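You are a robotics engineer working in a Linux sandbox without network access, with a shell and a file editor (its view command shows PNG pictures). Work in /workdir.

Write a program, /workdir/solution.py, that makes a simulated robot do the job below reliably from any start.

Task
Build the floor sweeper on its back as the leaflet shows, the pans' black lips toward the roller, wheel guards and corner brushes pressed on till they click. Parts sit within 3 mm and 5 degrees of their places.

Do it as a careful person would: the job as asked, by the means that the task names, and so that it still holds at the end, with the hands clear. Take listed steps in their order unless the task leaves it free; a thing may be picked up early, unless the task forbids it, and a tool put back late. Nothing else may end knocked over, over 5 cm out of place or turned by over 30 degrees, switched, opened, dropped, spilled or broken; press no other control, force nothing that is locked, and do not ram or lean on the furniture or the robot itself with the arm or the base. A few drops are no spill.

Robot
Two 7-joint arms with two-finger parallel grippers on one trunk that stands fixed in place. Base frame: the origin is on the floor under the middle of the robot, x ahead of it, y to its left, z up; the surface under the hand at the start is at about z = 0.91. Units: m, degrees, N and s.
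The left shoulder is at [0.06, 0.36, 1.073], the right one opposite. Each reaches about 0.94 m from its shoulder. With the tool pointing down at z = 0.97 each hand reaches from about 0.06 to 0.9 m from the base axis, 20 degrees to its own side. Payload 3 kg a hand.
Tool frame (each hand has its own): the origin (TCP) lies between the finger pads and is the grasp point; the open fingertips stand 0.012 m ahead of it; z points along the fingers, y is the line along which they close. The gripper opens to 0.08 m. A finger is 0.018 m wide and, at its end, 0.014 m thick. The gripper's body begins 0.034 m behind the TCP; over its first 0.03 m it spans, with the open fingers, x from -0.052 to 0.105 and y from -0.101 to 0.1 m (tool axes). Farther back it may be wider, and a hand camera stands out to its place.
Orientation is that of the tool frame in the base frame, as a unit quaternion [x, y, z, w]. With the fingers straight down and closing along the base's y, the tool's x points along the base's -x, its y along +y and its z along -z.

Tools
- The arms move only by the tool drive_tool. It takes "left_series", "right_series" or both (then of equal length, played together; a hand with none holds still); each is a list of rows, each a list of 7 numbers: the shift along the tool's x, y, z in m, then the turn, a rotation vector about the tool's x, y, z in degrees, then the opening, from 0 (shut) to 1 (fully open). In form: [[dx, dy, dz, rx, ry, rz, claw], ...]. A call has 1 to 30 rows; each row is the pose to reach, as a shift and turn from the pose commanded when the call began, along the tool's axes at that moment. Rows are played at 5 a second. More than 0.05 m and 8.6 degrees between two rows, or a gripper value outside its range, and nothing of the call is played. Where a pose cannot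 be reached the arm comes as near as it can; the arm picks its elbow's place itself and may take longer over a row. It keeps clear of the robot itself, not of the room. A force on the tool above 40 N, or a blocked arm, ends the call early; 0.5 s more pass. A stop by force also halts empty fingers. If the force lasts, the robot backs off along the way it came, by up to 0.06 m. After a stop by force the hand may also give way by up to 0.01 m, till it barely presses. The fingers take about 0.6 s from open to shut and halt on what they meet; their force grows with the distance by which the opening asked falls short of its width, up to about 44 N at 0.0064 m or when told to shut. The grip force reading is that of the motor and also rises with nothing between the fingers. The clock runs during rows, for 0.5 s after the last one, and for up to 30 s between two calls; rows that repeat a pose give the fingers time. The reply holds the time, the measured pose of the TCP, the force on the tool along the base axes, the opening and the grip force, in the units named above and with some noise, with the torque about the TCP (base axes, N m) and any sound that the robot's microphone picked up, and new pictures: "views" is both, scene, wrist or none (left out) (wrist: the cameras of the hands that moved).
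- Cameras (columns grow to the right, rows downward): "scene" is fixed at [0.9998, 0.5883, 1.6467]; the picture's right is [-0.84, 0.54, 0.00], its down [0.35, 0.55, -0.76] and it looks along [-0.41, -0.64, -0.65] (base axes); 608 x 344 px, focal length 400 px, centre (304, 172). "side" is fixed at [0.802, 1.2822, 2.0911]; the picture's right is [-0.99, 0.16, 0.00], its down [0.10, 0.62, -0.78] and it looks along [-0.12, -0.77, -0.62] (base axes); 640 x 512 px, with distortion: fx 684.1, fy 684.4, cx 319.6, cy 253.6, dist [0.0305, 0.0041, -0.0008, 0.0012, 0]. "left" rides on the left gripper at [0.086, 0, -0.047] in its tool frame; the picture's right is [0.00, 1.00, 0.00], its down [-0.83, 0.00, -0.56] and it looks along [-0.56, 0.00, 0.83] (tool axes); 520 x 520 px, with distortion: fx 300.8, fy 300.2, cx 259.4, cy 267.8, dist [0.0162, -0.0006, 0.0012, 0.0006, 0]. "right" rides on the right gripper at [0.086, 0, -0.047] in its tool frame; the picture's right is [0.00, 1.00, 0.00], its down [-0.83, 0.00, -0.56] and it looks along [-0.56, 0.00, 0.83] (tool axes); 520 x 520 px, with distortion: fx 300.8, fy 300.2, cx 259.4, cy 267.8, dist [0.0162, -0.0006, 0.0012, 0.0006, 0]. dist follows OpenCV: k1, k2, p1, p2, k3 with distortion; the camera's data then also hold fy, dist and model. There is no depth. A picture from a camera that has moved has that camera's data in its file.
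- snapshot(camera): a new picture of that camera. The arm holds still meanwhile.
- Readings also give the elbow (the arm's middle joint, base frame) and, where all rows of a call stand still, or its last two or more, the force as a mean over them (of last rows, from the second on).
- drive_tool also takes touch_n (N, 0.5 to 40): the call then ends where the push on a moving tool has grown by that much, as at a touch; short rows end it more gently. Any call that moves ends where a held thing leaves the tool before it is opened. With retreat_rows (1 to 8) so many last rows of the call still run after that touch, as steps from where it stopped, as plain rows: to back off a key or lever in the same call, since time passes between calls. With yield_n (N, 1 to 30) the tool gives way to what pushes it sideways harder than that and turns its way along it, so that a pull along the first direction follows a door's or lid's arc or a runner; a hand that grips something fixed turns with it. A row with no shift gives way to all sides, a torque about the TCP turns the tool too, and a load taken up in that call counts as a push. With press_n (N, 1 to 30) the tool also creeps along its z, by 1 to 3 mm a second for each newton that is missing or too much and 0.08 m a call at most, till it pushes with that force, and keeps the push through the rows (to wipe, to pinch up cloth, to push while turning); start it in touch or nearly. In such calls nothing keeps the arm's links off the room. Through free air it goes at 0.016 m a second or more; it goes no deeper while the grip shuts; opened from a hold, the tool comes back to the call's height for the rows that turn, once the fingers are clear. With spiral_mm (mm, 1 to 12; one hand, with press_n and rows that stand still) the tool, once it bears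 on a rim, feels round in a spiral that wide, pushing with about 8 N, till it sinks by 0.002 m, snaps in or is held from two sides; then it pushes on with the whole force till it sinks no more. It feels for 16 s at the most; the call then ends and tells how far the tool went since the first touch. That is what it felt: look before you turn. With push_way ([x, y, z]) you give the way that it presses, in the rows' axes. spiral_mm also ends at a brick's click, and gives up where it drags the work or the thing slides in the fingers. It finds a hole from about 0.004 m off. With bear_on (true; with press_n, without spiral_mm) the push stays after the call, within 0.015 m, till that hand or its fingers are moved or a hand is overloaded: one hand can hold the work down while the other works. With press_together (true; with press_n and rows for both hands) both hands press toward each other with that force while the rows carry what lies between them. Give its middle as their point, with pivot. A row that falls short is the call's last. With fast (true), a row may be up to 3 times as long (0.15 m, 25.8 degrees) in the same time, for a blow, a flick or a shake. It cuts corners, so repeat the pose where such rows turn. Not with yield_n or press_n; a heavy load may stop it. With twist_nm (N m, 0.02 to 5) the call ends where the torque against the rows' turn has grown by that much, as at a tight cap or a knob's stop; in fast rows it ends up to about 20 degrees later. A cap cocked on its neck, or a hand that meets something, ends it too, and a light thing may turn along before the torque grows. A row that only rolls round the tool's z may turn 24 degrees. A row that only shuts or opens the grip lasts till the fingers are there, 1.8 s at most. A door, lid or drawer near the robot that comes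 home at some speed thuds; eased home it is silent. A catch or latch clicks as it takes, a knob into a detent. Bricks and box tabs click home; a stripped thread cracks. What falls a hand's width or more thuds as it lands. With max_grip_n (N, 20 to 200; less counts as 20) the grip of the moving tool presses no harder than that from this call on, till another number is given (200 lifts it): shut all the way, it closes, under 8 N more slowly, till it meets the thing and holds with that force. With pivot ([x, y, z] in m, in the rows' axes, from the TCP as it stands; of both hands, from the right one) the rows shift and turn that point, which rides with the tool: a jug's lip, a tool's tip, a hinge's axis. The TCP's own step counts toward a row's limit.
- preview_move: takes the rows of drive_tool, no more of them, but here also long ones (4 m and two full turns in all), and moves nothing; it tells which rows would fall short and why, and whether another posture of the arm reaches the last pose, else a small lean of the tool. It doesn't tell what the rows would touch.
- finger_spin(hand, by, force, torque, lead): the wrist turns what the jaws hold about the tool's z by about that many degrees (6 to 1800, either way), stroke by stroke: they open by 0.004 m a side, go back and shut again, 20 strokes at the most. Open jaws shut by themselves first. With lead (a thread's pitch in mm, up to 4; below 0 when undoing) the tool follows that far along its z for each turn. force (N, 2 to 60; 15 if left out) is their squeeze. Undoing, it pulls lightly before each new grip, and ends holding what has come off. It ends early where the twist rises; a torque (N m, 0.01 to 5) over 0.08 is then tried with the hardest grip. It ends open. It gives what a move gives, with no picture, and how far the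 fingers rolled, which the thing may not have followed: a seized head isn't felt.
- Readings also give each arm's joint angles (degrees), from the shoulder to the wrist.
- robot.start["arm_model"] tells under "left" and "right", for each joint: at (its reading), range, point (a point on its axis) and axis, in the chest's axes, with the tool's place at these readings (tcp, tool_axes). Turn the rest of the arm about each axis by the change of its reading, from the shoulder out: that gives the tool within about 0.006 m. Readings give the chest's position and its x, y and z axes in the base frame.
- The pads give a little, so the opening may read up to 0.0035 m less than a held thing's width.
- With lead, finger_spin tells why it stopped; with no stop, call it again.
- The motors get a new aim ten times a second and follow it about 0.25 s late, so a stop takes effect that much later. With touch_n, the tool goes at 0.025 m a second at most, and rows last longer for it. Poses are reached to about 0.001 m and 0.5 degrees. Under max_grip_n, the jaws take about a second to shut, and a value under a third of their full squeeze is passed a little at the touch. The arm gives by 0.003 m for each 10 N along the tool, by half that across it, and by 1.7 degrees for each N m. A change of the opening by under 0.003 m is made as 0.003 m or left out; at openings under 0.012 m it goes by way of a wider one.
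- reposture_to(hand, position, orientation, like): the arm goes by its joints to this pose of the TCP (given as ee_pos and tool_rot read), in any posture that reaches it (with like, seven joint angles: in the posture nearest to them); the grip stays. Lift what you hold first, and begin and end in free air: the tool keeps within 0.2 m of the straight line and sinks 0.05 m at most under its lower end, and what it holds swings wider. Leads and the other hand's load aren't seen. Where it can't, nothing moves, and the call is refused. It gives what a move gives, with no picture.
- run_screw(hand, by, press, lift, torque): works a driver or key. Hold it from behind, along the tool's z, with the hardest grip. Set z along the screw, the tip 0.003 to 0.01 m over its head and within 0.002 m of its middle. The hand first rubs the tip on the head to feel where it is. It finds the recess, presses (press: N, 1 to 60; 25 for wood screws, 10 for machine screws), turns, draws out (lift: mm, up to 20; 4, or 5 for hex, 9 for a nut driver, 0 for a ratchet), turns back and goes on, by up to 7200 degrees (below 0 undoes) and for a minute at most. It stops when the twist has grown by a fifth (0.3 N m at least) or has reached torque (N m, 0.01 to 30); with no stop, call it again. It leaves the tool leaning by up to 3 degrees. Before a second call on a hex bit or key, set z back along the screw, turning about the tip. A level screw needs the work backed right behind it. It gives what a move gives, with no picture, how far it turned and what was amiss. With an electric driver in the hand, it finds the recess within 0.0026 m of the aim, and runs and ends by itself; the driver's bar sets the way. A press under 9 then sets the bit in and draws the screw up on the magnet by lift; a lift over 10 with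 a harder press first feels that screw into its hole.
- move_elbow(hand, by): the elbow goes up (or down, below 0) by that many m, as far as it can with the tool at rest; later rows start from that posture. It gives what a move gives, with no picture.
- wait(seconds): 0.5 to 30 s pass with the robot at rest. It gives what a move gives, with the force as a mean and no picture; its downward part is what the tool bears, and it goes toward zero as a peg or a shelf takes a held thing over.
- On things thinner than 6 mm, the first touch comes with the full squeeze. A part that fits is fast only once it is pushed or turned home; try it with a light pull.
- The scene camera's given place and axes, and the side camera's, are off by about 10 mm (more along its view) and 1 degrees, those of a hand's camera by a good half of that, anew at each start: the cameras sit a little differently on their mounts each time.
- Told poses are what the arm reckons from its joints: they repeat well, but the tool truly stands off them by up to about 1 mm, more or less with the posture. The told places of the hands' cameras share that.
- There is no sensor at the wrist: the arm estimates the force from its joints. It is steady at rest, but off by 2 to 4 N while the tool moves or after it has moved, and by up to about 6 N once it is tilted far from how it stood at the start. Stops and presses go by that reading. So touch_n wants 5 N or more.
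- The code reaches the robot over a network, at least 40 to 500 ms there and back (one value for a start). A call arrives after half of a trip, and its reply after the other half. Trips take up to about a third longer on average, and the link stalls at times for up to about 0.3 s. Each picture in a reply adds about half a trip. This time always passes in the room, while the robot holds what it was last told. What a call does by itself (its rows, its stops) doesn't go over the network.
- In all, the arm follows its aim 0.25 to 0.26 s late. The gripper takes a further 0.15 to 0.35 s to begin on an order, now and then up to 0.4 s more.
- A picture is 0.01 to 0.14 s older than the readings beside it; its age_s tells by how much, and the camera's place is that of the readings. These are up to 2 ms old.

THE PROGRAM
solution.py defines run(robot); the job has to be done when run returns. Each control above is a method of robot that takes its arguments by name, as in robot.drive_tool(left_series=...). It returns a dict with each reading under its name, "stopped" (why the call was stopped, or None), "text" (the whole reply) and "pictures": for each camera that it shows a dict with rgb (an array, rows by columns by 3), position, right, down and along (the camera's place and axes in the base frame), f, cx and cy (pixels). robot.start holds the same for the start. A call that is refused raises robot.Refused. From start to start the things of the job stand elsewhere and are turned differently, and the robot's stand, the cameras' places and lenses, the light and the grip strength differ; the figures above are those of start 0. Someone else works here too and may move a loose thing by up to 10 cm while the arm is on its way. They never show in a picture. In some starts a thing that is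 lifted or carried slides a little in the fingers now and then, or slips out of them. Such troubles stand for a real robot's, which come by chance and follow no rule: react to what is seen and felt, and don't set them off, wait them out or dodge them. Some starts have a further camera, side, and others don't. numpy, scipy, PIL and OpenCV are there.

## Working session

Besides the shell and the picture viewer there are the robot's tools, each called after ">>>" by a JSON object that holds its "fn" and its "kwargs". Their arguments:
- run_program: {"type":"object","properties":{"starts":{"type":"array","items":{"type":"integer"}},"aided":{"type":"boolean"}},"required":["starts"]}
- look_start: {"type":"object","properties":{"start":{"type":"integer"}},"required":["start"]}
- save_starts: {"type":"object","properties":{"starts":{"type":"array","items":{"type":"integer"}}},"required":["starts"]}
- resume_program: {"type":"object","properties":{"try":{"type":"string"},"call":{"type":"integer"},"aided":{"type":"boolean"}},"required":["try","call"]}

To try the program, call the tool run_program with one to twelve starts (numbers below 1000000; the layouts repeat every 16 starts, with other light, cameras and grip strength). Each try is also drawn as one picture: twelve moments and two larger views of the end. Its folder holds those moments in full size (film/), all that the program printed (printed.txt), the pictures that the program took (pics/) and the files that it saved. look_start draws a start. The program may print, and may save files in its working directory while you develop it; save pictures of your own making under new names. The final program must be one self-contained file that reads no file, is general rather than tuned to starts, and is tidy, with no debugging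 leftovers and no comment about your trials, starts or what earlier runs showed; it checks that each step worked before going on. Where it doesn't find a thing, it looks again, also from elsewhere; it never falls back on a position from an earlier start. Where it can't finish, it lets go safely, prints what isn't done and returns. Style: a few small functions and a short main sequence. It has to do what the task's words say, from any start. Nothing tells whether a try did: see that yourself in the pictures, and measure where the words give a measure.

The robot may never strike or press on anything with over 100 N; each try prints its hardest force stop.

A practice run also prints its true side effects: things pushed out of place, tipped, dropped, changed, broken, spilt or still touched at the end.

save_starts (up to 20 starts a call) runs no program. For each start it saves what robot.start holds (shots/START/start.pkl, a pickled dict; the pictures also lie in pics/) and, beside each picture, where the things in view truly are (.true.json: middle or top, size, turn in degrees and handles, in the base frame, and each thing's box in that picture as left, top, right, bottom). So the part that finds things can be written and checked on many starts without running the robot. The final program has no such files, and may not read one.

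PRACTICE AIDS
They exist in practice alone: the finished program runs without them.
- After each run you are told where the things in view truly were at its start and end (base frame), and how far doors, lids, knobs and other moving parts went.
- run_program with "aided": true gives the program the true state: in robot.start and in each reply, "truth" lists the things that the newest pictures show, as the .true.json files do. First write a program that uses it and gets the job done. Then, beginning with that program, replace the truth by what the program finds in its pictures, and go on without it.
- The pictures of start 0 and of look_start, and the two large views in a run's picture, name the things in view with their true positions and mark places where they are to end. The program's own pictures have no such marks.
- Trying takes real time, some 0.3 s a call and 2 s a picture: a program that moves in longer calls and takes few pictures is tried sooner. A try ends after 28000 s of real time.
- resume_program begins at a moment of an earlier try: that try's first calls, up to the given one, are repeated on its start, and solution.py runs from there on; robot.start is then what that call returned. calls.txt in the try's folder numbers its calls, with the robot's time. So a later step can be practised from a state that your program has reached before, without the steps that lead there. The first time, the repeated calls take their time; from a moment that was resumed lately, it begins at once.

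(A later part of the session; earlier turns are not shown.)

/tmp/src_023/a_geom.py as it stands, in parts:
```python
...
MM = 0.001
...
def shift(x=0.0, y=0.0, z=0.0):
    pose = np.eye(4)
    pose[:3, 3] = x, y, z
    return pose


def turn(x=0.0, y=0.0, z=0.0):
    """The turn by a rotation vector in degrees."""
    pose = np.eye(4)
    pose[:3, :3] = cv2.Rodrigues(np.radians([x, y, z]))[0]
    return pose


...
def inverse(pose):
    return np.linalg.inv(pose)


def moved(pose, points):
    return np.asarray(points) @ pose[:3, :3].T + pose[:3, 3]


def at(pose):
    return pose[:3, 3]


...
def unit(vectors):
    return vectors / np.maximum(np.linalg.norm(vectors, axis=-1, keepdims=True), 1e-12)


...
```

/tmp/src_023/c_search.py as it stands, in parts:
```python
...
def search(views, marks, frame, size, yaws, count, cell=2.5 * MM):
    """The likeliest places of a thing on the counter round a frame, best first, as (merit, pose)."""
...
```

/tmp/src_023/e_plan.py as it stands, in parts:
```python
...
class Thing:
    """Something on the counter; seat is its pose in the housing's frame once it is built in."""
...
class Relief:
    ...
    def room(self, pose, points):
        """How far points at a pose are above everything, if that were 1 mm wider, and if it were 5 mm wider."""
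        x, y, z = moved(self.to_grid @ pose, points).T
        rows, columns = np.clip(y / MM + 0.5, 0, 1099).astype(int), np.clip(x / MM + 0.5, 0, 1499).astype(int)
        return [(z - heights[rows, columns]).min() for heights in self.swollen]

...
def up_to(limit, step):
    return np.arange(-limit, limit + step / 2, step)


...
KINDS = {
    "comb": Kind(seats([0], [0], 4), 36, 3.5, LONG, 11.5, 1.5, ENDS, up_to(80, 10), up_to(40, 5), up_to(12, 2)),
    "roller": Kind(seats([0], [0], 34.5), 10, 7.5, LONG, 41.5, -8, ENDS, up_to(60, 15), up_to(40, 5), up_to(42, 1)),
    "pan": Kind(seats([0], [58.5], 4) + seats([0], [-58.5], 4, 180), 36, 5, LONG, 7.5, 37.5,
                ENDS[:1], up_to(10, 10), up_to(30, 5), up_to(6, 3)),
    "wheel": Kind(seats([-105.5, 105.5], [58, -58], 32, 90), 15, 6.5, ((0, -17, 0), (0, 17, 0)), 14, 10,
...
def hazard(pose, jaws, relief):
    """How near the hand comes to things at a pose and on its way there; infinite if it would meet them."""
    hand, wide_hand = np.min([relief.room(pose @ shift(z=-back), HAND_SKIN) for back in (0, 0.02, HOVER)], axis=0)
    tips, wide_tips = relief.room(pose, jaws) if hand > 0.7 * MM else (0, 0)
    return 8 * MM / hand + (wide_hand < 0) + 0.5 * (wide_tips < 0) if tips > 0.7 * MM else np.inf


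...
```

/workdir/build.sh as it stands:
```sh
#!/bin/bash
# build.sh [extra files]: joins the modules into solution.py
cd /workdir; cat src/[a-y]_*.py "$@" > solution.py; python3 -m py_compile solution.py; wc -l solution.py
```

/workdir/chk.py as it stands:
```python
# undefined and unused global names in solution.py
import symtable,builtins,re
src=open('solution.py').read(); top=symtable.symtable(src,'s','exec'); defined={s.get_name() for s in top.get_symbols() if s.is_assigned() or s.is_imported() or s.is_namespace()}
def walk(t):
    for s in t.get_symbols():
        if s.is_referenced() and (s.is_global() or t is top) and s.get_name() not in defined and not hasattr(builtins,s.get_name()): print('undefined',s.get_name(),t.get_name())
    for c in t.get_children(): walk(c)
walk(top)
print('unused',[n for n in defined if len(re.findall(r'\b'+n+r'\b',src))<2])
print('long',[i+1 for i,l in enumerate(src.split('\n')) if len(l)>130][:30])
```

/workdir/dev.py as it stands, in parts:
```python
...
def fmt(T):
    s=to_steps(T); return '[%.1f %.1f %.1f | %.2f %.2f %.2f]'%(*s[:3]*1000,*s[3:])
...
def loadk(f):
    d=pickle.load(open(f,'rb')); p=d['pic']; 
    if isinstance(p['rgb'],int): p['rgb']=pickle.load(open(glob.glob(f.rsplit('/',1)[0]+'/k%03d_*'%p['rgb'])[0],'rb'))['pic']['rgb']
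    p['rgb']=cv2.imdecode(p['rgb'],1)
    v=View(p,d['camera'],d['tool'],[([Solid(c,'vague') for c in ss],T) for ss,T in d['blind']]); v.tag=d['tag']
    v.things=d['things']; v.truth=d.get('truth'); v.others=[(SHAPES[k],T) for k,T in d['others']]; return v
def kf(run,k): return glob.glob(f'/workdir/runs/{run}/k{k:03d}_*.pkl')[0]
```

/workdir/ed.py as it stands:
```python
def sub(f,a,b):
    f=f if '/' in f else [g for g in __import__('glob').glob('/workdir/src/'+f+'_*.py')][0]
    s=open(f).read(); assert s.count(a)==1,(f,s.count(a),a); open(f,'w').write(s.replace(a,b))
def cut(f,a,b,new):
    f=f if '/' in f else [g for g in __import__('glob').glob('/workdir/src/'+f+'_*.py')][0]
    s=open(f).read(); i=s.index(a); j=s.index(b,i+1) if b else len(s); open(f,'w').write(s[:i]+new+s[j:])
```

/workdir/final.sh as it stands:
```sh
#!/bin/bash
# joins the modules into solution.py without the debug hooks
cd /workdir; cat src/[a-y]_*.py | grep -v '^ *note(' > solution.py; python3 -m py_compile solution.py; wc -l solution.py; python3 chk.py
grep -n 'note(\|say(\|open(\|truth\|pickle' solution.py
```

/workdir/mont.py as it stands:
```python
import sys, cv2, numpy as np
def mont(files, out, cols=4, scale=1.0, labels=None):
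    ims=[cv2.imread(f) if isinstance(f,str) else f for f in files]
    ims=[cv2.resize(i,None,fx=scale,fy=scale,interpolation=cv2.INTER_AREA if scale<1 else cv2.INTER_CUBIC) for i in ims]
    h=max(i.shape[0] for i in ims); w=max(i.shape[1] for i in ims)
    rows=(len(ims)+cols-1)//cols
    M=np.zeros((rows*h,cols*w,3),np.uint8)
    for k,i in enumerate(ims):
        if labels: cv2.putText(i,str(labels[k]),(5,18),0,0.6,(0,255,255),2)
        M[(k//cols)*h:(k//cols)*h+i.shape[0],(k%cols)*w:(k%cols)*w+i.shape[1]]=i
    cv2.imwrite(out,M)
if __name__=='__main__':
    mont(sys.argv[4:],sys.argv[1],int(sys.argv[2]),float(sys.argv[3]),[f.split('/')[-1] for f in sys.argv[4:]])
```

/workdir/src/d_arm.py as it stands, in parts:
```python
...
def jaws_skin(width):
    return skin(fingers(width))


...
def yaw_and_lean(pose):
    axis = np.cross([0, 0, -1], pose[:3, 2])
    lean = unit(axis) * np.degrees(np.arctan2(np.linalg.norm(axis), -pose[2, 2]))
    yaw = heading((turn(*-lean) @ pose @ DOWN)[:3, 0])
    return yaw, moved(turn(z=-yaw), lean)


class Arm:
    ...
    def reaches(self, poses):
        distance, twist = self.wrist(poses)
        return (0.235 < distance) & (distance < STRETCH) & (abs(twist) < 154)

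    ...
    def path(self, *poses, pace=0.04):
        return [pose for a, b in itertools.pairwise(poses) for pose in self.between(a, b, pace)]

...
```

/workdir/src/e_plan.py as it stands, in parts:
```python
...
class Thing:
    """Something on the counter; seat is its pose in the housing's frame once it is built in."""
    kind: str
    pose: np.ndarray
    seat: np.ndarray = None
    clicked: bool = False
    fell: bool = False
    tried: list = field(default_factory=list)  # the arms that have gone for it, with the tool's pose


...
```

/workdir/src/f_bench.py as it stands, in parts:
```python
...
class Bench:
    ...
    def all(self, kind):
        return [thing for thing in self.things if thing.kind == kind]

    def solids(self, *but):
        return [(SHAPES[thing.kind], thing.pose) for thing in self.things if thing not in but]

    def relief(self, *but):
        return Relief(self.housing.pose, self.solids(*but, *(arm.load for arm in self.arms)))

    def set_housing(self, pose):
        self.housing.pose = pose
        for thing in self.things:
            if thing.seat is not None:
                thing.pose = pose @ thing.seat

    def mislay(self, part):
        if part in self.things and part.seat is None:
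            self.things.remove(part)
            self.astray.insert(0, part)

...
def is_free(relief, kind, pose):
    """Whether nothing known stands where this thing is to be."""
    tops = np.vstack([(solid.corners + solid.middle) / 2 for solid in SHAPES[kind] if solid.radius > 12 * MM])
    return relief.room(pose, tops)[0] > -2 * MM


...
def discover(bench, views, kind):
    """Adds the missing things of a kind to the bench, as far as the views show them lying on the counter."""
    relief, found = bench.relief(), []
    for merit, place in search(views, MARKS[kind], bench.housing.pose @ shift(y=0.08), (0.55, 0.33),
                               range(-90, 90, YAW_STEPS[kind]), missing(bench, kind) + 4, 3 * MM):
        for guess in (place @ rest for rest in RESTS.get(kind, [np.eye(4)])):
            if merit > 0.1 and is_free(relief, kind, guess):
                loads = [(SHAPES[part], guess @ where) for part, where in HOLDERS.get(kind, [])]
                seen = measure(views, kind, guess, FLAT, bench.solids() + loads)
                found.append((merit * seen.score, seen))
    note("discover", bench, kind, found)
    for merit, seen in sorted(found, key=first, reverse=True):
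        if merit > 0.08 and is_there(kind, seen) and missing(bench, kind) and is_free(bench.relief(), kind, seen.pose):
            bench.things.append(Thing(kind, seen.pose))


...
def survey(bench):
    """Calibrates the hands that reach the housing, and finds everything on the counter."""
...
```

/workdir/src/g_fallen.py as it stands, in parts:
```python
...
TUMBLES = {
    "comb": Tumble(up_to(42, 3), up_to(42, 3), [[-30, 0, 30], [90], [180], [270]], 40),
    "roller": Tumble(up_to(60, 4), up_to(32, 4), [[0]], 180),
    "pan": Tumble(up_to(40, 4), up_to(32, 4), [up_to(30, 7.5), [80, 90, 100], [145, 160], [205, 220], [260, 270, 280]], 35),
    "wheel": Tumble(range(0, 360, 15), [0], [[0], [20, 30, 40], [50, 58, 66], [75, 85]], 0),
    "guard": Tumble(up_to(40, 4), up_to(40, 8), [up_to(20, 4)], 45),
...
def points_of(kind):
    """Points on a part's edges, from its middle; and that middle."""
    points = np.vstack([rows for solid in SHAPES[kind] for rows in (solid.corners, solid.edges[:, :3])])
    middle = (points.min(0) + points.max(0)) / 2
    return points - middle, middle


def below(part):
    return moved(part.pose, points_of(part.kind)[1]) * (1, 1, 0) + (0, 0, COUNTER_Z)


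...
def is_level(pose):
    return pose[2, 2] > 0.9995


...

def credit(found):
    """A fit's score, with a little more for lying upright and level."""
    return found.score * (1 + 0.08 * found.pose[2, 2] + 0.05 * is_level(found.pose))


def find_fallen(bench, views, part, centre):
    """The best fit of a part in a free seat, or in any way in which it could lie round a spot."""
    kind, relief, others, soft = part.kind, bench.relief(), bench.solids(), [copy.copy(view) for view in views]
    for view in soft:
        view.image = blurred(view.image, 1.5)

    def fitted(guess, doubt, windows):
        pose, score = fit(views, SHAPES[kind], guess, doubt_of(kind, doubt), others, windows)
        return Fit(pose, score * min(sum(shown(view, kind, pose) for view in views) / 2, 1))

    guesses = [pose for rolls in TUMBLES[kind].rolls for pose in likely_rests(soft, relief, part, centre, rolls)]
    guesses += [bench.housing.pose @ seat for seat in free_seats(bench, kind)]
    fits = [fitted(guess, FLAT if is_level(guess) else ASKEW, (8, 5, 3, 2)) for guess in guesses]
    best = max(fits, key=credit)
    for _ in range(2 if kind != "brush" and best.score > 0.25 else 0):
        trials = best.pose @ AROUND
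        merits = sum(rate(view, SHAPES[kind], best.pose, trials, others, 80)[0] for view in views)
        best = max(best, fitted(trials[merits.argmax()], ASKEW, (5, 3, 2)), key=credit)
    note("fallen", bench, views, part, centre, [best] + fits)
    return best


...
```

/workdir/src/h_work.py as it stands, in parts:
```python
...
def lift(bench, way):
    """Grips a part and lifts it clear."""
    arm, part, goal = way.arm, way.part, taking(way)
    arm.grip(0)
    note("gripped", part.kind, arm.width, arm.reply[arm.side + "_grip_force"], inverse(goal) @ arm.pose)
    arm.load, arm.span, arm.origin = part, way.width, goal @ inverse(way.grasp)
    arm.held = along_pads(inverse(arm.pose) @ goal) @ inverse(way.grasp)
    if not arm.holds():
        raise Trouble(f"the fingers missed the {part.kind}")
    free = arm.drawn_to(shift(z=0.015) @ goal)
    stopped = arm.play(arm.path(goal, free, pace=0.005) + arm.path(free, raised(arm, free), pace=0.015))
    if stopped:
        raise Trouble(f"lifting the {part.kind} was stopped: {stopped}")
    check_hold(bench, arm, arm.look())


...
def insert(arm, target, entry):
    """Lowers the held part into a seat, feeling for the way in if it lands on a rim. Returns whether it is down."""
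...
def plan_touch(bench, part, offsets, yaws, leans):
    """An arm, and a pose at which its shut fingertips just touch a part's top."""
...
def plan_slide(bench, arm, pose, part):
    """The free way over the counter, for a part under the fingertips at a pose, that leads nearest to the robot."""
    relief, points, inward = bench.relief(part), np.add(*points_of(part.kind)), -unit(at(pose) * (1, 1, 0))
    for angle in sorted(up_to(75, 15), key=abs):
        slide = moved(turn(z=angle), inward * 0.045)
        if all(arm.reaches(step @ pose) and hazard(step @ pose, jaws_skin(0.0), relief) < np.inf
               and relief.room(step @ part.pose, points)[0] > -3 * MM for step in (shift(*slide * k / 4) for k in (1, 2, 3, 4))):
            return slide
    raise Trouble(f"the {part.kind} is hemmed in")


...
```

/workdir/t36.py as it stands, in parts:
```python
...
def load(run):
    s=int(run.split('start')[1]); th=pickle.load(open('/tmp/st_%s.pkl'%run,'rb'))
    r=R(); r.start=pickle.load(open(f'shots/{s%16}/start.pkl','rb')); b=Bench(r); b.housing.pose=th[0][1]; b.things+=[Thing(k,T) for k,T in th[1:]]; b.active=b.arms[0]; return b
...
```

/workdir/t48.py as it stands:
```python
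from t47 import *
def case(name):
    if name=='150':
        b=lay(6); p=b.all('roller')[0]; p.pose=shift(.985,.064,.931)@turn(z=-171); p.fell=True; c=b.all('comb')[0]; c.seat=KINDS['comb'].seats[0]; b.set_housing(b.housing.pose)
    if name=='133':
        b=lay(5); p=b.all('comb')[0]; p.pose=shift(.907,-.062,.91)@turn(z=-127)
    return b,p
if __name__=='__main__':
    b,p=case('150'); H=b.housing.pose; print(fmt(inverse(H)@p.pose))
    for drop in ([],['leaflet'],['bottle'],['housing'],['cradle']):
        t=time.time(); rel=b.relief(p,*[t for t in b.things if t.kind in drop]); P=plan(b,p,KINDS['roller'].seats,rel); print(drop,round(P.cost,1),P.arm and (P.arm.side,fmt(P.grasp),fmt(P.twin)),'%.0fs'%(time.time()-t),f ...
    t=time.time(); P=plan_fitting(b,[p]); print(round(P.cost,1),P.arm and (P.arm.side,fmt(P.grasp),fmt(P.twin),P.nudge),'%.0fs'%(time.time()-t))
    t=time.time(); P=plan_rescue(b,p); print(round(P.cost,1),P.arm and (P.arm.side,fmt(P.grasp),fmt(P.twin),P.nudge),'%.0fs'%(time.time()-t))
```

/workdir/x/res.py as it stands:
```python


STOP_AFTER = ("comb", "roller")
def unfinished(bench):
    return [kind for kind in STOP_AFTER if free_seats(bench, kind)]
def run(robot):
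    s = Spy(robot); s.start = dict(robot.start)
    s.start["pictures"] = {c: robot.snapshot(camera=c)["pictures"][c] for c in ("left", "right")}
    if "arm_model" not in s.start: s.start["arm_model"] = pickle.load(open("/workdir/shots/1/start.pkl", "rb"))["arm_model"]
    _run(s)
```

```bash
cd /workdir && cut -c1-330 runs/032_start133/log.txt | grep -v "^   k.*housing" | head -90
```

```text
cal left [1.3 3.9 9.0 | -0.21 0.10 -0.46] [580.9 -1.5 910.0 | -0.00 -0.00 -139.61] [0.13 0.25 0.21 0.09 0.24 0.13 0.16] [0.92, 0.86, 0.89, 0.9, 0.88, 0.91, 0.92]
cal right [-0.2 2.2 6.2 | -0.77 0.30 -0.14] [582.5 -2.2 910.0 | -0.00 -0.00 -139.93] [0.24 0.19 0.2  0.21 0.21 0.12] [0.91, 0.89, 0.93, 0.91, 0.92, 0.95]
views 26 [('leaflet', '[104.1 246.3 0.0 | 0.00 0.00 4.33]'), ('bottle', '[-280.8 271.8 0.0 | 0.00 0.00 0.33]')]
   rack 0.67/0.90(351,68) 0.27/0.46(357,25) 0.25/0.38(355,38) 0.21/0.31(346,98) 0.19/0.31(346,98)
   wheel 0.85/0.85(335,180)
   wheel 0.78/0.78(346,105)
   wheel 0.81/0.81(356,30)
   wheel 0.80/0.80(367,-44)
   cradle 0.60/0.90(-258,118) 0.13/0.29(-271,117) 0.06/0.16(-303,114) 0.04/0.09(-235,111) 0.02/0.05(-211,122)
   roller 0.66/0.66(-257,117)
   guard 0.82/0.87(273,-28) 0.64/0.74(187,-13) 0.14/0.29(273,-58) 0.11/0.23(193,-39) 0.08/0.17(275,-10) 0.04/0.09(444,-96)
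   pan 0.73/0.98(-235,-115) 0.71/0.98(-235,-115) 0.59/0.77(-259,35) 0.22/0.30(-230,-165) 0.22/0.30(-230,-165) 0.20/0.32(-224,40) 0.19/0.33(-293,29)
   comb 0.57/0.80(-213,255) 0.27/0.46(-187,261) 0.15/0.31(-164,267) 0.14/0.27(-259,244)
   brush 0.37/0.83(175,182) 0.30/0.67(35,184) 0.27/0.67(249,119) 0.25/0.59(176,121)
TROUBLE no comb is to be seen [148.5 143.8 169.9 | 169.94 -34.95 30.27] 0.08
   comb
review rack 0.8667 [-0.2 -0.0 -0.0 | 0.01 -0.03 0.00]
review wheel 0.894 [-0.2 0.0 -0.0 | -0.03 0.00 -0.08]
review wheel 0.7899 [-0.1 0.0 0.0 | 0.00 -0.00 -0.15]
review wheel 0.8176 [0.1 0.3 -0.0 | 0.02 -0.00 0.30]
review wheel 0.7682 [0.1 0.1 0.0 | 0.01 0.00 -0.02]
review cradle 0.9325 [0.1 -0.2 0.1 | 0.01 0.10 0.08]
review roller 0.5562 [-0.2 -0.1 0.0 | -0.00 0.01 0.02]
review guard 0.861 [-0.0 -0.2 0.0 | 0.04 0.05 0.00]
review guard 0.744 [-0.0 -0.3 0.1 | 0.03 -0.01 0.00]
review pan 0.9652 [0.3 -0.2 -0.1 | -0.00 -0.02 -0.01]
review pan 0.7794 [0.0 0.1 -0.2 | 0.07 -0.06 -0.02]
review brush 0.8266 [0.0 -0.0 -0.0 | 0.01 0.00 0.00]
review brush 0.6439 [0.1 0.2 0.0 | -0.00 -0.00 -0.00]
review brush 0.7078 [0.3 -0.2 0.0 | 0.01 0.02 -1.50]
review brush 0.6336 [-0.6 0.1 -0.0 | 0.00 -0.00 0.00]
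   comb 0.31/0.46(-190,261) 0.15/0.29(-259,244) 0.13/0.24(-167,265)
views 11 [('leaflet', '[104.2 245.8 0.0 | 0.08 0.08 4.27]'), ('bottle', '[-280.6 271.6 0.6 | 0.08 0.08 0.27]'), ('rack', '[351.2 68.0 -0.7 | -0.05 0.07 -81.90]'), ('wheel', '[335.4 180.3 31.4 | -0.14 0.20 -82.28]'), ('wheel', '[346.1 104.8 31.4 | -0.01 0.09 -82.10]'), ('wheel', '[357.0 29.6 31.3 | 0.04 0.05 -81.82]'), ('wheel', 
TROUBLE no comb is to be seen [-9.0 -120.4 170.1 | 136.51 -96.02 23.80] 0.08
   comb
review rack 0.8661 [-0.3 0.1 -0.0 | 0.14 -0.04 0.04]
review wheel 0.8832 [-0.3 0.0 -0.0 | -0.00 0.00 0.04]
review wheel 0.7661 [-0.2 0.1 0.1 | 0.04 -0.00 -0.12]
review wheel 0.766 [-0.0 -0.1 0.0 | 0.01 0.00 -0.42]
review wheel 0.758 [-0.3 0.0 0.0 | 0.00 -0.00 0.62]
review cradle 0.8477 [-0.8 0.1 -0.0 | 0.00 -0.02 -0.02]
review roller 0.7825 [-0.0 0.3 0.1 | 0.00 -0.08 -0.25]
review guard 0.7387 [-0.6 -0.0 0.1 | 0.04 -0.05 -0.18]
review guard 0.7543 [-0.1 0.1 0.0 | -0.03 -0.00 0.04]
review pan 0.8871 [-0.4 0.0 0.0 | -0.01 0.01 0.01]
review pan 0.7874 [-0.4 -0.1 0.0 | 0.02 0.03 0.14]
review brush 0.7945 [-0.4 0.0 -0.0 | 0.01 0.00 -0.00]
review brush 0.7253 [1.7 -4.3 0.0 | 0.01 -0.01 1.50]
review brush 0.7155 [-1.3 0.1 0.0 | 0.01 0.00 -0.00]
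review brush 0.623 [1.1 -0.7 0.0 | 0.00 0.00 0.00]
   comb 0.35/0.55(-196,262) 0.09/0.18(-161,270) 0.05/0.08(-256,248)
views 11 [('leaflet', '[105.0 247.2 0.2 | 0.08 0.02 3.98]'), ('bottle', '[-279.7 275.0 0.5 | 0.08 0.03 -0.02]'), ('rack', '[351.1 68.5 -0.2 | 0.08 -0.10 -82.15]'), ('wheel', '[335.8 180.9 31.8 | -0.09 0.16 -82.53]'), ('wheel', '[346.2 105.3 32.0 | 0.07 0.02 -82.51]'), ('wheel', '[356.6 29.8 31.8 | 0.09 -0.00 -82.52]'), ('wheel',
plan comb None inf None None None None Nudge(skew=0, rake=0)
TROUBLE the comb is hemmed in [151.2 109.1 170.0 | -162.57 -53.95 -28.69] 0.08
review cradle 0.8543 [0.7 -1.2 0.0 | -0.03 -0.03 0.69]
review roller 0.7431 [0.5 0.3 0.0 | 0.00 -0.07 -0.27]
fallen comb [54, 55, 56, 57] round (-197, 260, 1) 0.87(-212, 260, 1) r-13 0.84(-213, 258, 2) r168 0.78(-212, 256, 5) r-82 0.77(-212, 256, 5) r-82 T [((-210, 255, 5), 0)]
views 6 [('leaflet', '[103.9 246.2 0.2 | 0.11 0.07 4.28]'), ('bottle', '[-280.9 272.0 0.8 | 0.11 0.07 0.28]'), ('rack', '[351.0 68.7 -0.5 | 0.07 -0.05 -81.85]'), ('wheel', '[335.1 181.0 31.6 | -0.11 0.21 -82.23]'), ('wheel', '[345.9 105.5 31.7 | 0.05 0.07 -82.21]'), ('wheel', '[356.7 30.1 31.5 | 0.08 0.05 -82.23]'), ('wheel', '[
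plan comb None inf None None None None Nudge(skew=0, rake=0)
TROUBLE no hand gets at the comb [-236.9 126.3 169.8 | -90.83 124.28 24.49] 0.08
review cradle 0.8696 [-0.1 0.8 -0.0 | -0.04 -0.02 -0.43]
review roller 0.7351 [0.3 -0.1 -0.0 | -0.00 -0.06 0.04]
review brush 0.9345 [0.8 0.2 -0.0 | -0.00 -0.01 -0.00]
fallen comb [66, 67, 68, 69] round (-210, 263, 0) 0.93(-209, 258, 4) r-20 0.92(-210, 257, 4) r161 0.92(-210, 257, 5) r162 0.78(-210, 258, 5) r0 T [((-209, 258, 4), 0)]
views 4 [('leaflet', '[105.3 247.5 0.2 | 0.08 0.03 3.98]'), ('bottle', '[-279.4 275.4 0.5 | 0.08 0.03 -0.02]'), ('rack', '[351.4 68.8 -0.3 | 0.08 -0.10 -82.16]'), ('wheel', '[336.1 181.2 31.8 | -0.10 0.16 -82.54]'), ('wheel', '[346.5 105.6 31.9 | 0.06 0.02 -82.52]'), ('wheel', '[356.9 30.1 31.8 | 0.09 0.00 -82.53]'), ('wheel', '
plan comb None inf None None None None Nudge(skew=0, rake=0)
TROUBLE the comb is hemmed in [-249.7 129.1 170.8 | -91.55 123.99 24.69] 0.08
review cradle 0.8539 [-0.1 -0.4 0.0 | -0.04 -0.02 0.03]
review roller 0.7616 [-0.1 0.2 0.0 | -0.00 -0.11 0.07]
review brush 0.9382 [-0.2 0.3 -0.0 | 0.01 -0.01 -0.00]
fallen comb [76, 77, 78, 79] round (-209, 258, 0) 0.97(-211, 258, 3) r160 0.97(-211, 258, 3) r160 0.81(-209, 255, 7) r106 0.79(-209, 256, 6) r106 T [((-209, 258, 4), 0)]
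views 4 [('leaflet', '[105.0 247.4 0.2 | 0.06 0.00 3.97]'), ('bottle', '[-279.8 275.2 0.3 | 0.06 0.01 -0.03]'), ('rack', '[351.1 68.6 -0.1 | 0.08 -0.14 -82.16]'), ('wheel', '[335.8 181.0 31.9 | -0.10 0.12 -82.54]'), ('wheel', '[346.2 105.4 32.1 | 0.06 -0.02 -82.52]'), ('wheel', '[356.5 30.0 32.0 | 0.08 -0.04 -82.53]'), ('wheel',
plan comb None inf None None None None Nudge(skew=0, rake=0)
TROUBLE the comb could not be gripped where it lay [-248.8 123.5 169.4 | -91.81 123.74 24.43] 0.08
review cradle 0.8517 [-0.1 0.1 -0.0 | -0.05 -0.02 -0.03]
review roller 0.8169 [0.2 -0.1 -0.0 | 0.00 -0.12 -0.04]
review brush 0.9446 [-0.0 0.3 0.0 | -0.01 -0.00 -4.50]
fallen comb [86, 87, 88, 89] round (-211, 258, 0) 0.97(-211, 258, 3) r158 0.96(-211, 258, 4) r160 0.94(-211, 257, 4) r160 0.77(-209, 256, 6) r106 T [((-209, 257, 4), 0)]
views 4 [('leaflet', '[104.8 247.4 0.3 | 0.08 -0.01 3.99]'), ('bottle', '[-279.9 275.1 0.3 | 0.08 -0.01 -0.01]'), ('rack', '[351.0 68.7 0.0 | 0.11 -0.14 -82.14]'), ('wheel', '[335.7 181.1 32.1 | -0.07 0.13 -82.52]'), ('wheel', '[346.1 105.5 32.2 | 0.09 -0.02 -82.50]'), ('wheel', '[356.4 30.0 32.1 | 0.11 -0.04 -82.52]'), ('wheel'
plan comb None inf None None None None Nudge(skew=0, rake=0)
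TROUBLE the comb could not be gripped where it lay [-249.3 123.7 169.6 | -91.83 123.71 25.01] 0.08
review cradle 0.8771 [0.0 0.1 0.0 | -0.03 -0.02 -0.04]
review roller 0.7661 [0.1 -0.0 -0.1 | 0.00 -0.13 0.01]
review brush 0.925 [0.5 -0.2 0.0 | -0.00 -0.01 -6.00]
fallen comb [96, 97, 98, 99] round (-211, 258, 1) 0.95(-210, 258, 4) r-21 0.94(-211, 257, 4) r161 0.91(-210, 258, 4) r-18 0.82(-209, 256, 6) r106 T [((-209, 258, 5), 0)]
views 4 [('leaflet', '[104.8 247.5 0.6 | 0.10 0.01 4.00]'), ('bottle', '[-279.9 275.1 0.7 | 0.10 0.01 0.00]'), ('rack', '[351.0 68.8 0.1 | 0.11 -0.10 -82.13]'), ('wheel', '[335.7 181.2 32.2 | -0.07 0.16 -82.51]'), ('wheel', '[346.1 105.6 32.3 | 0.09 0.02 -82.49]'), ('wheel', '[356.5 30.1 32.1 | 0.12 -0.00 -82.50]'), ('wheel', '[
plan comb None inf None None None None Nudge(skew=0, rake=0)
TROUBLE the comb is hemmed in [-248.8 124.0 170.0 | -91.82 123.91 24.41] 0.08
review cradle 0.8592 [0.1 -0.4 0.0 | -0.04 -0.02 0.07]
review roller 0.7666 [0.2 0.0 0.0 | 0.00 -0.08 -0.01]
```

```bash
cd /workdir && export OMP_NUM_THREADS=1 && cat > /tmp/e3.py <<'EOF'
import sys; sys.path.insert(0,'/workdir')
from ed import *
sub('f','''    def set_housing(self, pose):''','''    def ground(self, *but):
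        """The relief where parts can lie; without the bottle, which is taken wider than it is."""
        return self.relief(*but, *self.all("bottle"))

    def set_housing(self, pose):''')
sub('f','''    relief, found = bench.relief(), []
    for merit, place in search(''','''    relief, found = bench.ground(), []
    for merit, place in search(''')
sub('f','is_free(bench.relief(), kind, seen.pose)','is_free(bench.ground(), kind, seen.pose)')
sub('g','part.kind, bench.relief(), bench.solids(), [copy','part.kind, bench.ground(), bench.solids(), [copy')
cut('g','def credit(found):','def find_fallen','')
sub('g','''    guesses = [pose for rolls in TUMBLES''','''    def credit(found):
        """A fit's score, with more for lying upright and level, above all for a part that has never been lifted."""
        return found.score * (1 + 0.08 * found.pose[2, 2] + (0.05 if part.lifted else 0.4) * is_level(found.pose))

    guesses = [pose for rolls in TUMBLES''')
sub('e','''    fell: bool = False
''','''    lifted: bool = False
    fell: bool = False
''')
sub('h','''    arm.load, arm.span, arm.origin = part, way.width, goal @ inverse(way.grasp)
''','''    arm.load, arm.span, arm.origin, part.lifted = part, way.width, goal @ inverse(way.grasp), True
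''')
cut('h','''    relief, points, inward = bench.relief(part)''','''            return slide''','''    relief, ground, points = bench.relief(part), bench.ground(part), np.add(*points_of(part.kind))
    for angle in sorted(up_to(75, 15), key=abs):
        slide = moved(turn(z=angle), unit(at(pose) * (1, 1, 0)) * -0.045)
        if all(arm.reaches(step @ pose) and hazard(step @ pose, jaws_skin(0.0), relief) < np.inf
               and ground.room(step @ part.pose, points)[0] > -5 * MM for step in (shift(*slide * k / 4) for k in (1, 2, 3, 4))):
''')
EOF
python3 /tmp/e3.py; cat > t53.py <<'EOF'
from t48 import *
import dev
for k in (54,66,76,86):
    vs=[loadk(kf('032_start133',j)) for j in range(k,k+4)]; b=lay(5)
    nxt=[f for f in sorted(glob.glob('runs/032_start133/k*survey.pkl')) if int(f.split('/k')[1][:3])>k][0]; th=pickle.load(open(nxt,'rb'))['things']
    b.housing.pose=th[0][1]; b.things[1:]=[Thing(n,T) for n,T in th[1:]]; p=b.all('comb')[0]; H=b.housing.pose; b.mislay(p)
    p.pose=shift(.906,.006,.91)@turn(z=-126); t=time.time()
    f=find_fallen(b,vs,p,below(p)+(0,-.04,0)); print(round(f.score,2),fmt(inverse(H)@f.pose),'%.0fs'%(time.time()-t)); p.pose=f.pose; b.things.append(p)
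    try:
        arm,pose=plan_touch(b,p,KINDS[p.kind].offsets,range(0,360,10),up_to(55,5)); print('  ',arm.side,fmt(inverse(p.pose)@pose),yaw_and_lean(pose)[0],yaw_and_lean(pose)[1].round(),hazard(pose,jaws_skin(0.0),b.relief(p)))
        print('  ',moved(inverse(H),at(H)+plan_slide(b,arm,pose,p))*1000)
    except Trouble as e: print(e)
EOF
timeout 570 python3 -u t53.py
```

```text
0.8 [-211.5 255.3 0.6 | 0.11 0.01 13.37] 46s
   right [69.2 -4.6 22.1 | -107.11 -89.84 -49.90] 133.48233458510555 [-0. 50.  0.] 0.86340030269603
   [  9.62407462 -43.95871176  -0.0940644 ]
0.78 [-209.5 258.1 0.5 | 0.07 0.07 13.12] 39s
   right [59.2 -4.6 22.1 | -107.09 -89.89 -50.00] 133.53631531647557 [-0. 50.  0.] 0.858096098255235
   [  9.81608376 -43.91628319  -0.06760271]
0.77 [-210.2 258.0 0.3 | 0.05 -0.01 13.17] 36s
   right [69.2 -4.6 22.1 | -107.11 -89.87 -49.94] 133.5821700435818 [-0. 50.  0.] 0.8582609498415312
   [  9.38310841 -44.01085383  -0.04496485]
0.74 [-210.1 258.0 0.4 | 0.06 -0.01 13.19] 33s
   right [69.2 -4.6 22.1 | -107.10 -89.88 -49.97] 133.58335986953728 [-0. 50.  0.] 0.8537656143630085
   [  9.3863578  -44.01014566  -0.05802042]
```

```bash
cd /workdir && ./build.sh x/debug.py x/res.py
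```

```text
1952 solution.py
```

>>> {"fn": "resume_program", "kwargs": {"try": "028_start133", "call": 70, "aided": true}}

```text
start 133: the program ran to its end; ended at 557 s after 130 calls; force stops 0; side effects: none; picture: runs/033_start133/film.png
truly, at the start (base frame, m): red sweeper housing middle [0.581, -0.003, 0.934], turned -140.0 degrees; yellow comb middle [0.906, 0.006, 0.914], turned -126.0 degrees; brush roller middle [0.857, 0.073, 0.94], turned -135.0 degrees; grey dust pan middle [0.689, 0.237, 0.934], turned -134.0 degrees; grey dust pan middle [0.805, 0.136, 0.934], turned -131.0 degrees; sweeper wheel middle [0.271, -0.205, 0.942], turned -132.0 degrees; sweeper wheel middle [0.328, -0.256, 0.942], turned -132.0 degrees; sweeper wheel middle [0.385, -0.306, 0.942], turned -132.0 degrees; sweeper wheel middle [0.441, -0.357, 0.942], turned -132.0 degrees; black wheel guard middle [0.429, -0.112, 0.917], turned -129.0 degrees; black wheel guard middle [0.354, -0.157, 0.917], turned -140.0 degrees; corner brush middle [0.526, -0.206, 0.922], turned 43.0 degrees; corner brush middle [0.468, -0.255, 0.922], turned 38.0 degrees; corner brush middle [0.674, -0.163, 0.922], turned 112.0 degrees; corner brush middle [0.565, -0.255, 0.922], turned 53.0 degrees; wheel rack middle [0.357, -0.281, 0.928], turned -132.0 degrees
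truly, at the end (base frame, m): red sweeper housing middle [0.58, -0.003, 0.934], turned -140.0 degrees; yellow comb middle [0.581, -0.002, 0.918], turned -140.0 degrees; brush roller middle [0.581, -0.003, 0.945], turned -140.0 degrees; grey dust pan middle [0.689, 0.237, 0.934], turned -134.0 degrees; grey dust pan middle [0.805, 0.136, 0.934], turned -131.0 degrees; sweeper wheel middle [0.271, -0.205, 0.942], turned -132.0 degrees; sweeper wheel middle [0.328, -0.256, 0.942], turned -132.0 degrees; sweeper wheel middle [0.385, -0.306, 0.942], turned -132.0 degrees; sweeper wheel middle [0.441, -0.357, 0.942], turned -132.0 degrees; black wheel guard middle [0.429, -0.112, 0.917], turned -129.0 degrees; black wheel guard middle [0.354, -0.157, 0.917], turned -140.0 degrees; corner brush middle [0.526, -0.206, 0.922], turned 43.0 degrees; corner brush middle [0.468, -0.255, 0.922], turned 38.0 degrees; corner brush middle [0.674, -0.163, 0.922], turned 112.0 degrees; corner brush middle [0.565, -0.255, 0.922], turned 53.0 degrees
truly, parts that move: top sink unit drawer slides from 0 (shut) to 475 (open) mm: 0 at the start, 0 to 0 on the way, 0 at the end
looking again: the comb could not be gripped where it lay
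the sweeper is built
```

```bash
cd /workdir && cut -c1-260 runs/033_start133/log.txt | grep -v "^   k.*housing\|^review" | sed -n '12,60p'
```

```text
   pan 0.71/0.98(-235,-115) 0.68/0.98(-235,-115) 0.59/0.77(-259,35) 0.22/0.31(-230,-166) 0.21/0.29(-237,-166) 0.19/0.30(-222,39) 0.18/0.30(-293,29)
   comb 0.61/0.84(-211,255) 0.19/0.31(-235,249) 0.17/0.29(-188,261) 0.15/0.30(-259,243) 0.14/0.29(-163,266)
   brush 0.37/0.83(174,182) 0.28/0.69(176,121) 0.26/0.58(35,184) 0.26/0.65(249,119)
plan comb None inf None None None None Nudge(skew=0, rake=0)
slide right [69.2 -4.6 22.1 | -107.11 -89.87 -49.92] [-0.036  0.027  0.   ]
top right [863.6 -114.1 932.1 | 135.16 -59.23 63.03] [1.6 -0.0 -1.0 | 0.07 -0.15 -0.11] True
slid [-26.2 7.6 -33.8 | 0.17 0.18 -0.01] [1.2, 0.3, 6.6]
short [-4.6 0.1 3.1 | -0.04 -0.13 -0.04]
TROUBLE the comb could not be gripped where it lay [-133.6 222.9 41.6 | -94.90 -99.63 -44.13] 0.0
fallen comb [28, 29, 30, 31] round (-207, 234, 0) 0.83(-202, 212, 3) r-172 0.83(-202, 212, 3) r-172 0.83(-202, 212, 3) r-172 0.82(-202, 212, 3) r-172 T [((-200, 212, 4), 0)]
views 6 [('leaflet', '[104.7 245.8 0.0 | 0.04 0.08 4.17]'), ('bottle', '[-280.2 277.4 0.6 | 0.04 0.08 0.17]'), ('rack', '[351.4 68.4 -0.5 | -0.05 0.07 -81.93]'), ('wheel', '[335.7 180.9 31.4 | -0.10 0.11 -82.22]'), ('wheel', '[346.5 105.4 31.6 | -0.06 0.07 -81
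plan comb right 12.5124 11.5 [0.0 1.1 0.1 | -0.00 -18.82 179.01] [-30.0 0.0 19.4 | 0.00 170.00 0.00] [0.0 0.0 4.0 | 0.00 0.00 180.00] Nudge(skew=0, rake=0)
   k38 locate comb 0.92 [-1.8 0.1 -0.1 | 0.05 -0.01 -0.15] T[3 0 0]
reached [-0.1 -0.0 -0.6 | -0.23 0.01 0.08] False
gripped comb 0.0109 32.0 [-0.1 -0.1 -0.6 | -0.23 0.01 0.08]
   k39 hold comb 0.66 [-3.2 1.8 0.4 | -0.00 0.01 0.26] T[-1  2  0]
   k40 hold comb 0.59 [-0.2 1.7 0.6 | -0.01 0.25 0.29] T[-4  2  0]
   k41 hold comb 0.68 [-1.7 1.8 -0.5 | -0.01 -0.66 0.04] T[-3  2  1]
SLID [-1.7 1.8 -0.5 | -0.01 -0.66 0.04]
   k42 hold comb 0.68 [-0.0 1.8 -0.0 | -0.01 -0.00 0.15] T[-3  1  1]
   k43 hold comb 0.68 [-0.0 1.8 0.1 | -0.01 0.00 0.16] T[-3  1  1]
   k44 hold comb 0.68 [-0.1 1.8 0.2 | -0.02 0.21 0.18] T[-3  1  0]
down [0.3 -0.0 -0.9 | -0.04 -0.18 -0.16] [-1.3, 0.5, 3.2] [-0.3, -0.01, 0.19]
   k47 judge comb 0.68 [-0.1 -0.2 0.6 | -0.00 0.02 -0.09] T[ 1  0 -2]
   k48 judge comb 0.95 [-8.7 0.0 2.4 | 0.02 -2.98 -0.06] T[10 -1 -4]
seat comb 0.95 False
   k50 judge comb 0.98 [-0.3 -0.1 0.6 | 0.00 0.03 -0.11] T[ 1 -1 -2]
   k51 judge comb 0.98 [-0.4 -0.1 1.2 | 0.00 -0.11 -0.12] T[ 1 -1 -2]
seat comb 0.98 True
plan roller left 4.7179 41.5 [0.0 0.0 0.0 | 11.00 0.00 0.00] [15.0 0.0 4.7 | -0.00 -175.00 -0.00] [0.0 0.0 34.5 | 0.00 0.00 0.00] Nudge(skew=0, rake=0)
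   k52 locate roller 0.77 [3.4 -0.2 0.2 | -0.00 0.12 0.29] T[-2  2 -1]
   k53 locate roller 0.86 [-3.3 0.9 0.1 | -0.00 -0.07 -0.35] T[ 1  1 -1]
reached [0.5 0.5 0.4 | 0.01 0.18 0.00] False
gripped roller 0.0406 31.8 [0.4 0.3 0.2 | -0.11 -0.11 -0.03]
down [0.3 0.5 0.7 | -0.05 0.28 0.18] [0.6, 0.7, -0.2] [-0.07, -0.03, 0.05]
   k56 judge roller 0.44 [0.5 1.4 0.4 | 0.00 -0.06 -0.37] T[-1  0  0]
   k57 judge roller 0.58 [-6.3 0.8 3.8 | 0.00 0.06 -0.16] T[ 5  1 -3]
seat roller 0.44 True
stuck [-0.2 0.2 -0.7 | -0.03 -0.16 -0.05] clock: 553.2
left_ee_pos: [0.1695, 0.661, 1.0937]
left_tool_rot: [-0.574, 0.819, 0.001, 0.001]
left_contact_force: [0.3, 0.6, -1.1]
left_torque: [0.09, -0.05, -0.04]
left_width: 0.0496
left_grip_force: 0.1
left_joint angles: [-163.8, 94.3, 129.7, 146.8, -57.5, 114.1, 58.6]
left_elbow: [-0.2291, 0.5104, 1.1019]
right_ee_pos: [0.1703, -0.6612, 1.0935]
right_tool_rot: [0.575, 0.818, -0.003, -0.001]
```

```bash
cd /workdir && ./final.sh && cp solution.py /tmp/solution_034.py && rm -rf /tmp/src_034 && cp -r src /tmp/src_034; diff /tmp/solution_029.py solution.py | head -220
```

```text
1848 solution.py
undefined self top
undefined pose top
undefined c top
undefined d top
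undefined upper top
unused ['run']
long []
diff: /tmp/solution_029.py: No such file or directory
```

```bash
cd /workdir && cp runs/030_start141/solution.py /tmp/solution_030.py; cp solution.py /tmp/solution_034.py; rm -rf /tmp/src_034; cp -r src /tmp/src_034; diff /tmp/solution_030.py solution.py | grep '^>' | cut -c3- | head -150
```

```text
    def press(self, force, slide=(0, 0, 0), **options):
        """Pushes straight down with a force, and may slide meanwhile."""
        poses = [shift(*np.multiply(slide, k)) @ self.aim for k in np.linspace(0, 1, 20 if any(slide) else 10)]
        return self.play(poses, press_n=force, push_way=(-self.aim[2, :3]).tolist(), **options)
    lifted: bool = False
    def ground(self, *but):
        """The relief where parts can lie; without the bottle, which is taken wider than it is."""
        return self.relief(*but, *self.all("bottle"))

    tops = np.vstack([(solid.corners + solid.middle) / 2 for solid in SHAPES[kind] if solid.radius > 12 * MM])
    relief, found = bench.ground(), []
        if merit > 0.08 and is_there(kind, seen) and missing(bench, kind) and is_free(bench.ground(), kind, seen.pose):
    kind, relief, others, soft = part.kind, bench.ground(), bench.solids(), [copy.copy(view) for view in views]
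    def credit(found):
        """A fit's score, with more for lying upright and level, above all for a part that has never been lifted."""
        return found.score * (1 + 0.08 * found.pose[2, 2] + (0.05 if part.lifted else 0.4) * is_level(found.pose))

    arm.load, arm.span, arm.origin, part.lifted = part, way.width, goal @ inverse(way.grasp), True
def plan_touch(bench, part, offsets, yaws, leans):
    """An arm, and a pose at which its shut fingertips just touch a part's top."""
    height, relief = max(solid.corners[:, 2].max() for solid in SHAPES[part.kind]), bench.relief(part)
    ways = np.array(list(itertools.product(offsets, yaws, leans)))
    poses = np.array([stance(moved(part.pose, (x * MM, 0, height)), heading(part.pose[:3, 0]) + yaw, (0, lean, 0))
                      @ shift(np.sign(lean) * 7 * MM, 0, -12 * MM) for x, yaw, lean in ways])
    costs = abs(ways[:, 2]) / 5
        raise Trouble(f"no hand gets at the {part.kind}")
def touch(bench, arm, pose):
    """Sets the shut fingertips down at a pose. Returns whether they met something there."""
    bench.travel(arm, arm.drawn_to(shift(z=0.015) @ pose))
    stopped = arm.move(shift(z=-4 * MM) @ pose, pace=0.002, touch_n=6)
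    return bool(stopped)


def take_off(arm):
    arm.move(arm.drawn_to(shift(z=0.018) @ arm.aim), pace=0.005)


def click_home(bench, part):
    """Presses on a part's top with the shut fingertips until it clicks."""
    arm, pose = plan_touch(bench, part, [0], range(0, 360, 30), up_to(30, 10))
    touch(bench, arm, pose)
    take_off(arm)
def plan_slide(bench, arm, pose, part):
    """The free way over the counter, for a part under the fingertips at a pose, that leads nearest to the robot."""
    relief, ground, points = bench.relief(part), bench.ground(part), np.add(*points_of(part.kind))
    for angle in sorted(up_to(75, 15), key=abs):
        slide = moved(turn(z=angle), unit(at(pose) * (1, 1, 0)) * -0.045)
        if all(arm.reaches(step @ pose) and hazard(step @ pose, jaws_skin(0.0), relief) < np.inf
               and ground.room(step @ part.pose, points)[0] > -5 * MM for step in (shift(*slide * k / 4) for k in (1, 2, 3, 4))):
            return slide
    raise Trouble(f"the {part.kind} is hemmed in")


def draw_nearer(bench, part):
    """Slides a part that no hand can grip toward the robot, under the shut fingertips."""
    arm, pose = plan_touch(bench, part, KINDS[part.kind].offsets, range(0, 360, 10), up_to(55, 5))
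    slide = plan_slide(bench, arm, pose, part)
    if touch(bench, arm, pose):
        arm.press(6, slide)
        part.pose = shift(*slide / 2) @ part.pose
    take_off(arm)


        way = min((plan_rescue(bench, part) for part in loose), key=first)
    return way._replace(part=loose[0]) if way is NO_PLAN else way
    """Carries out a plan, or for want of one draws the part nearer."""
    if way.arm is None:
        if not is_toppled(way.part):
            draw_nearer(bench, way.part)
        raise Trouble(f"the {way.part.kind} could not be gripped where it lay")
        if bench.active.load is None:
```

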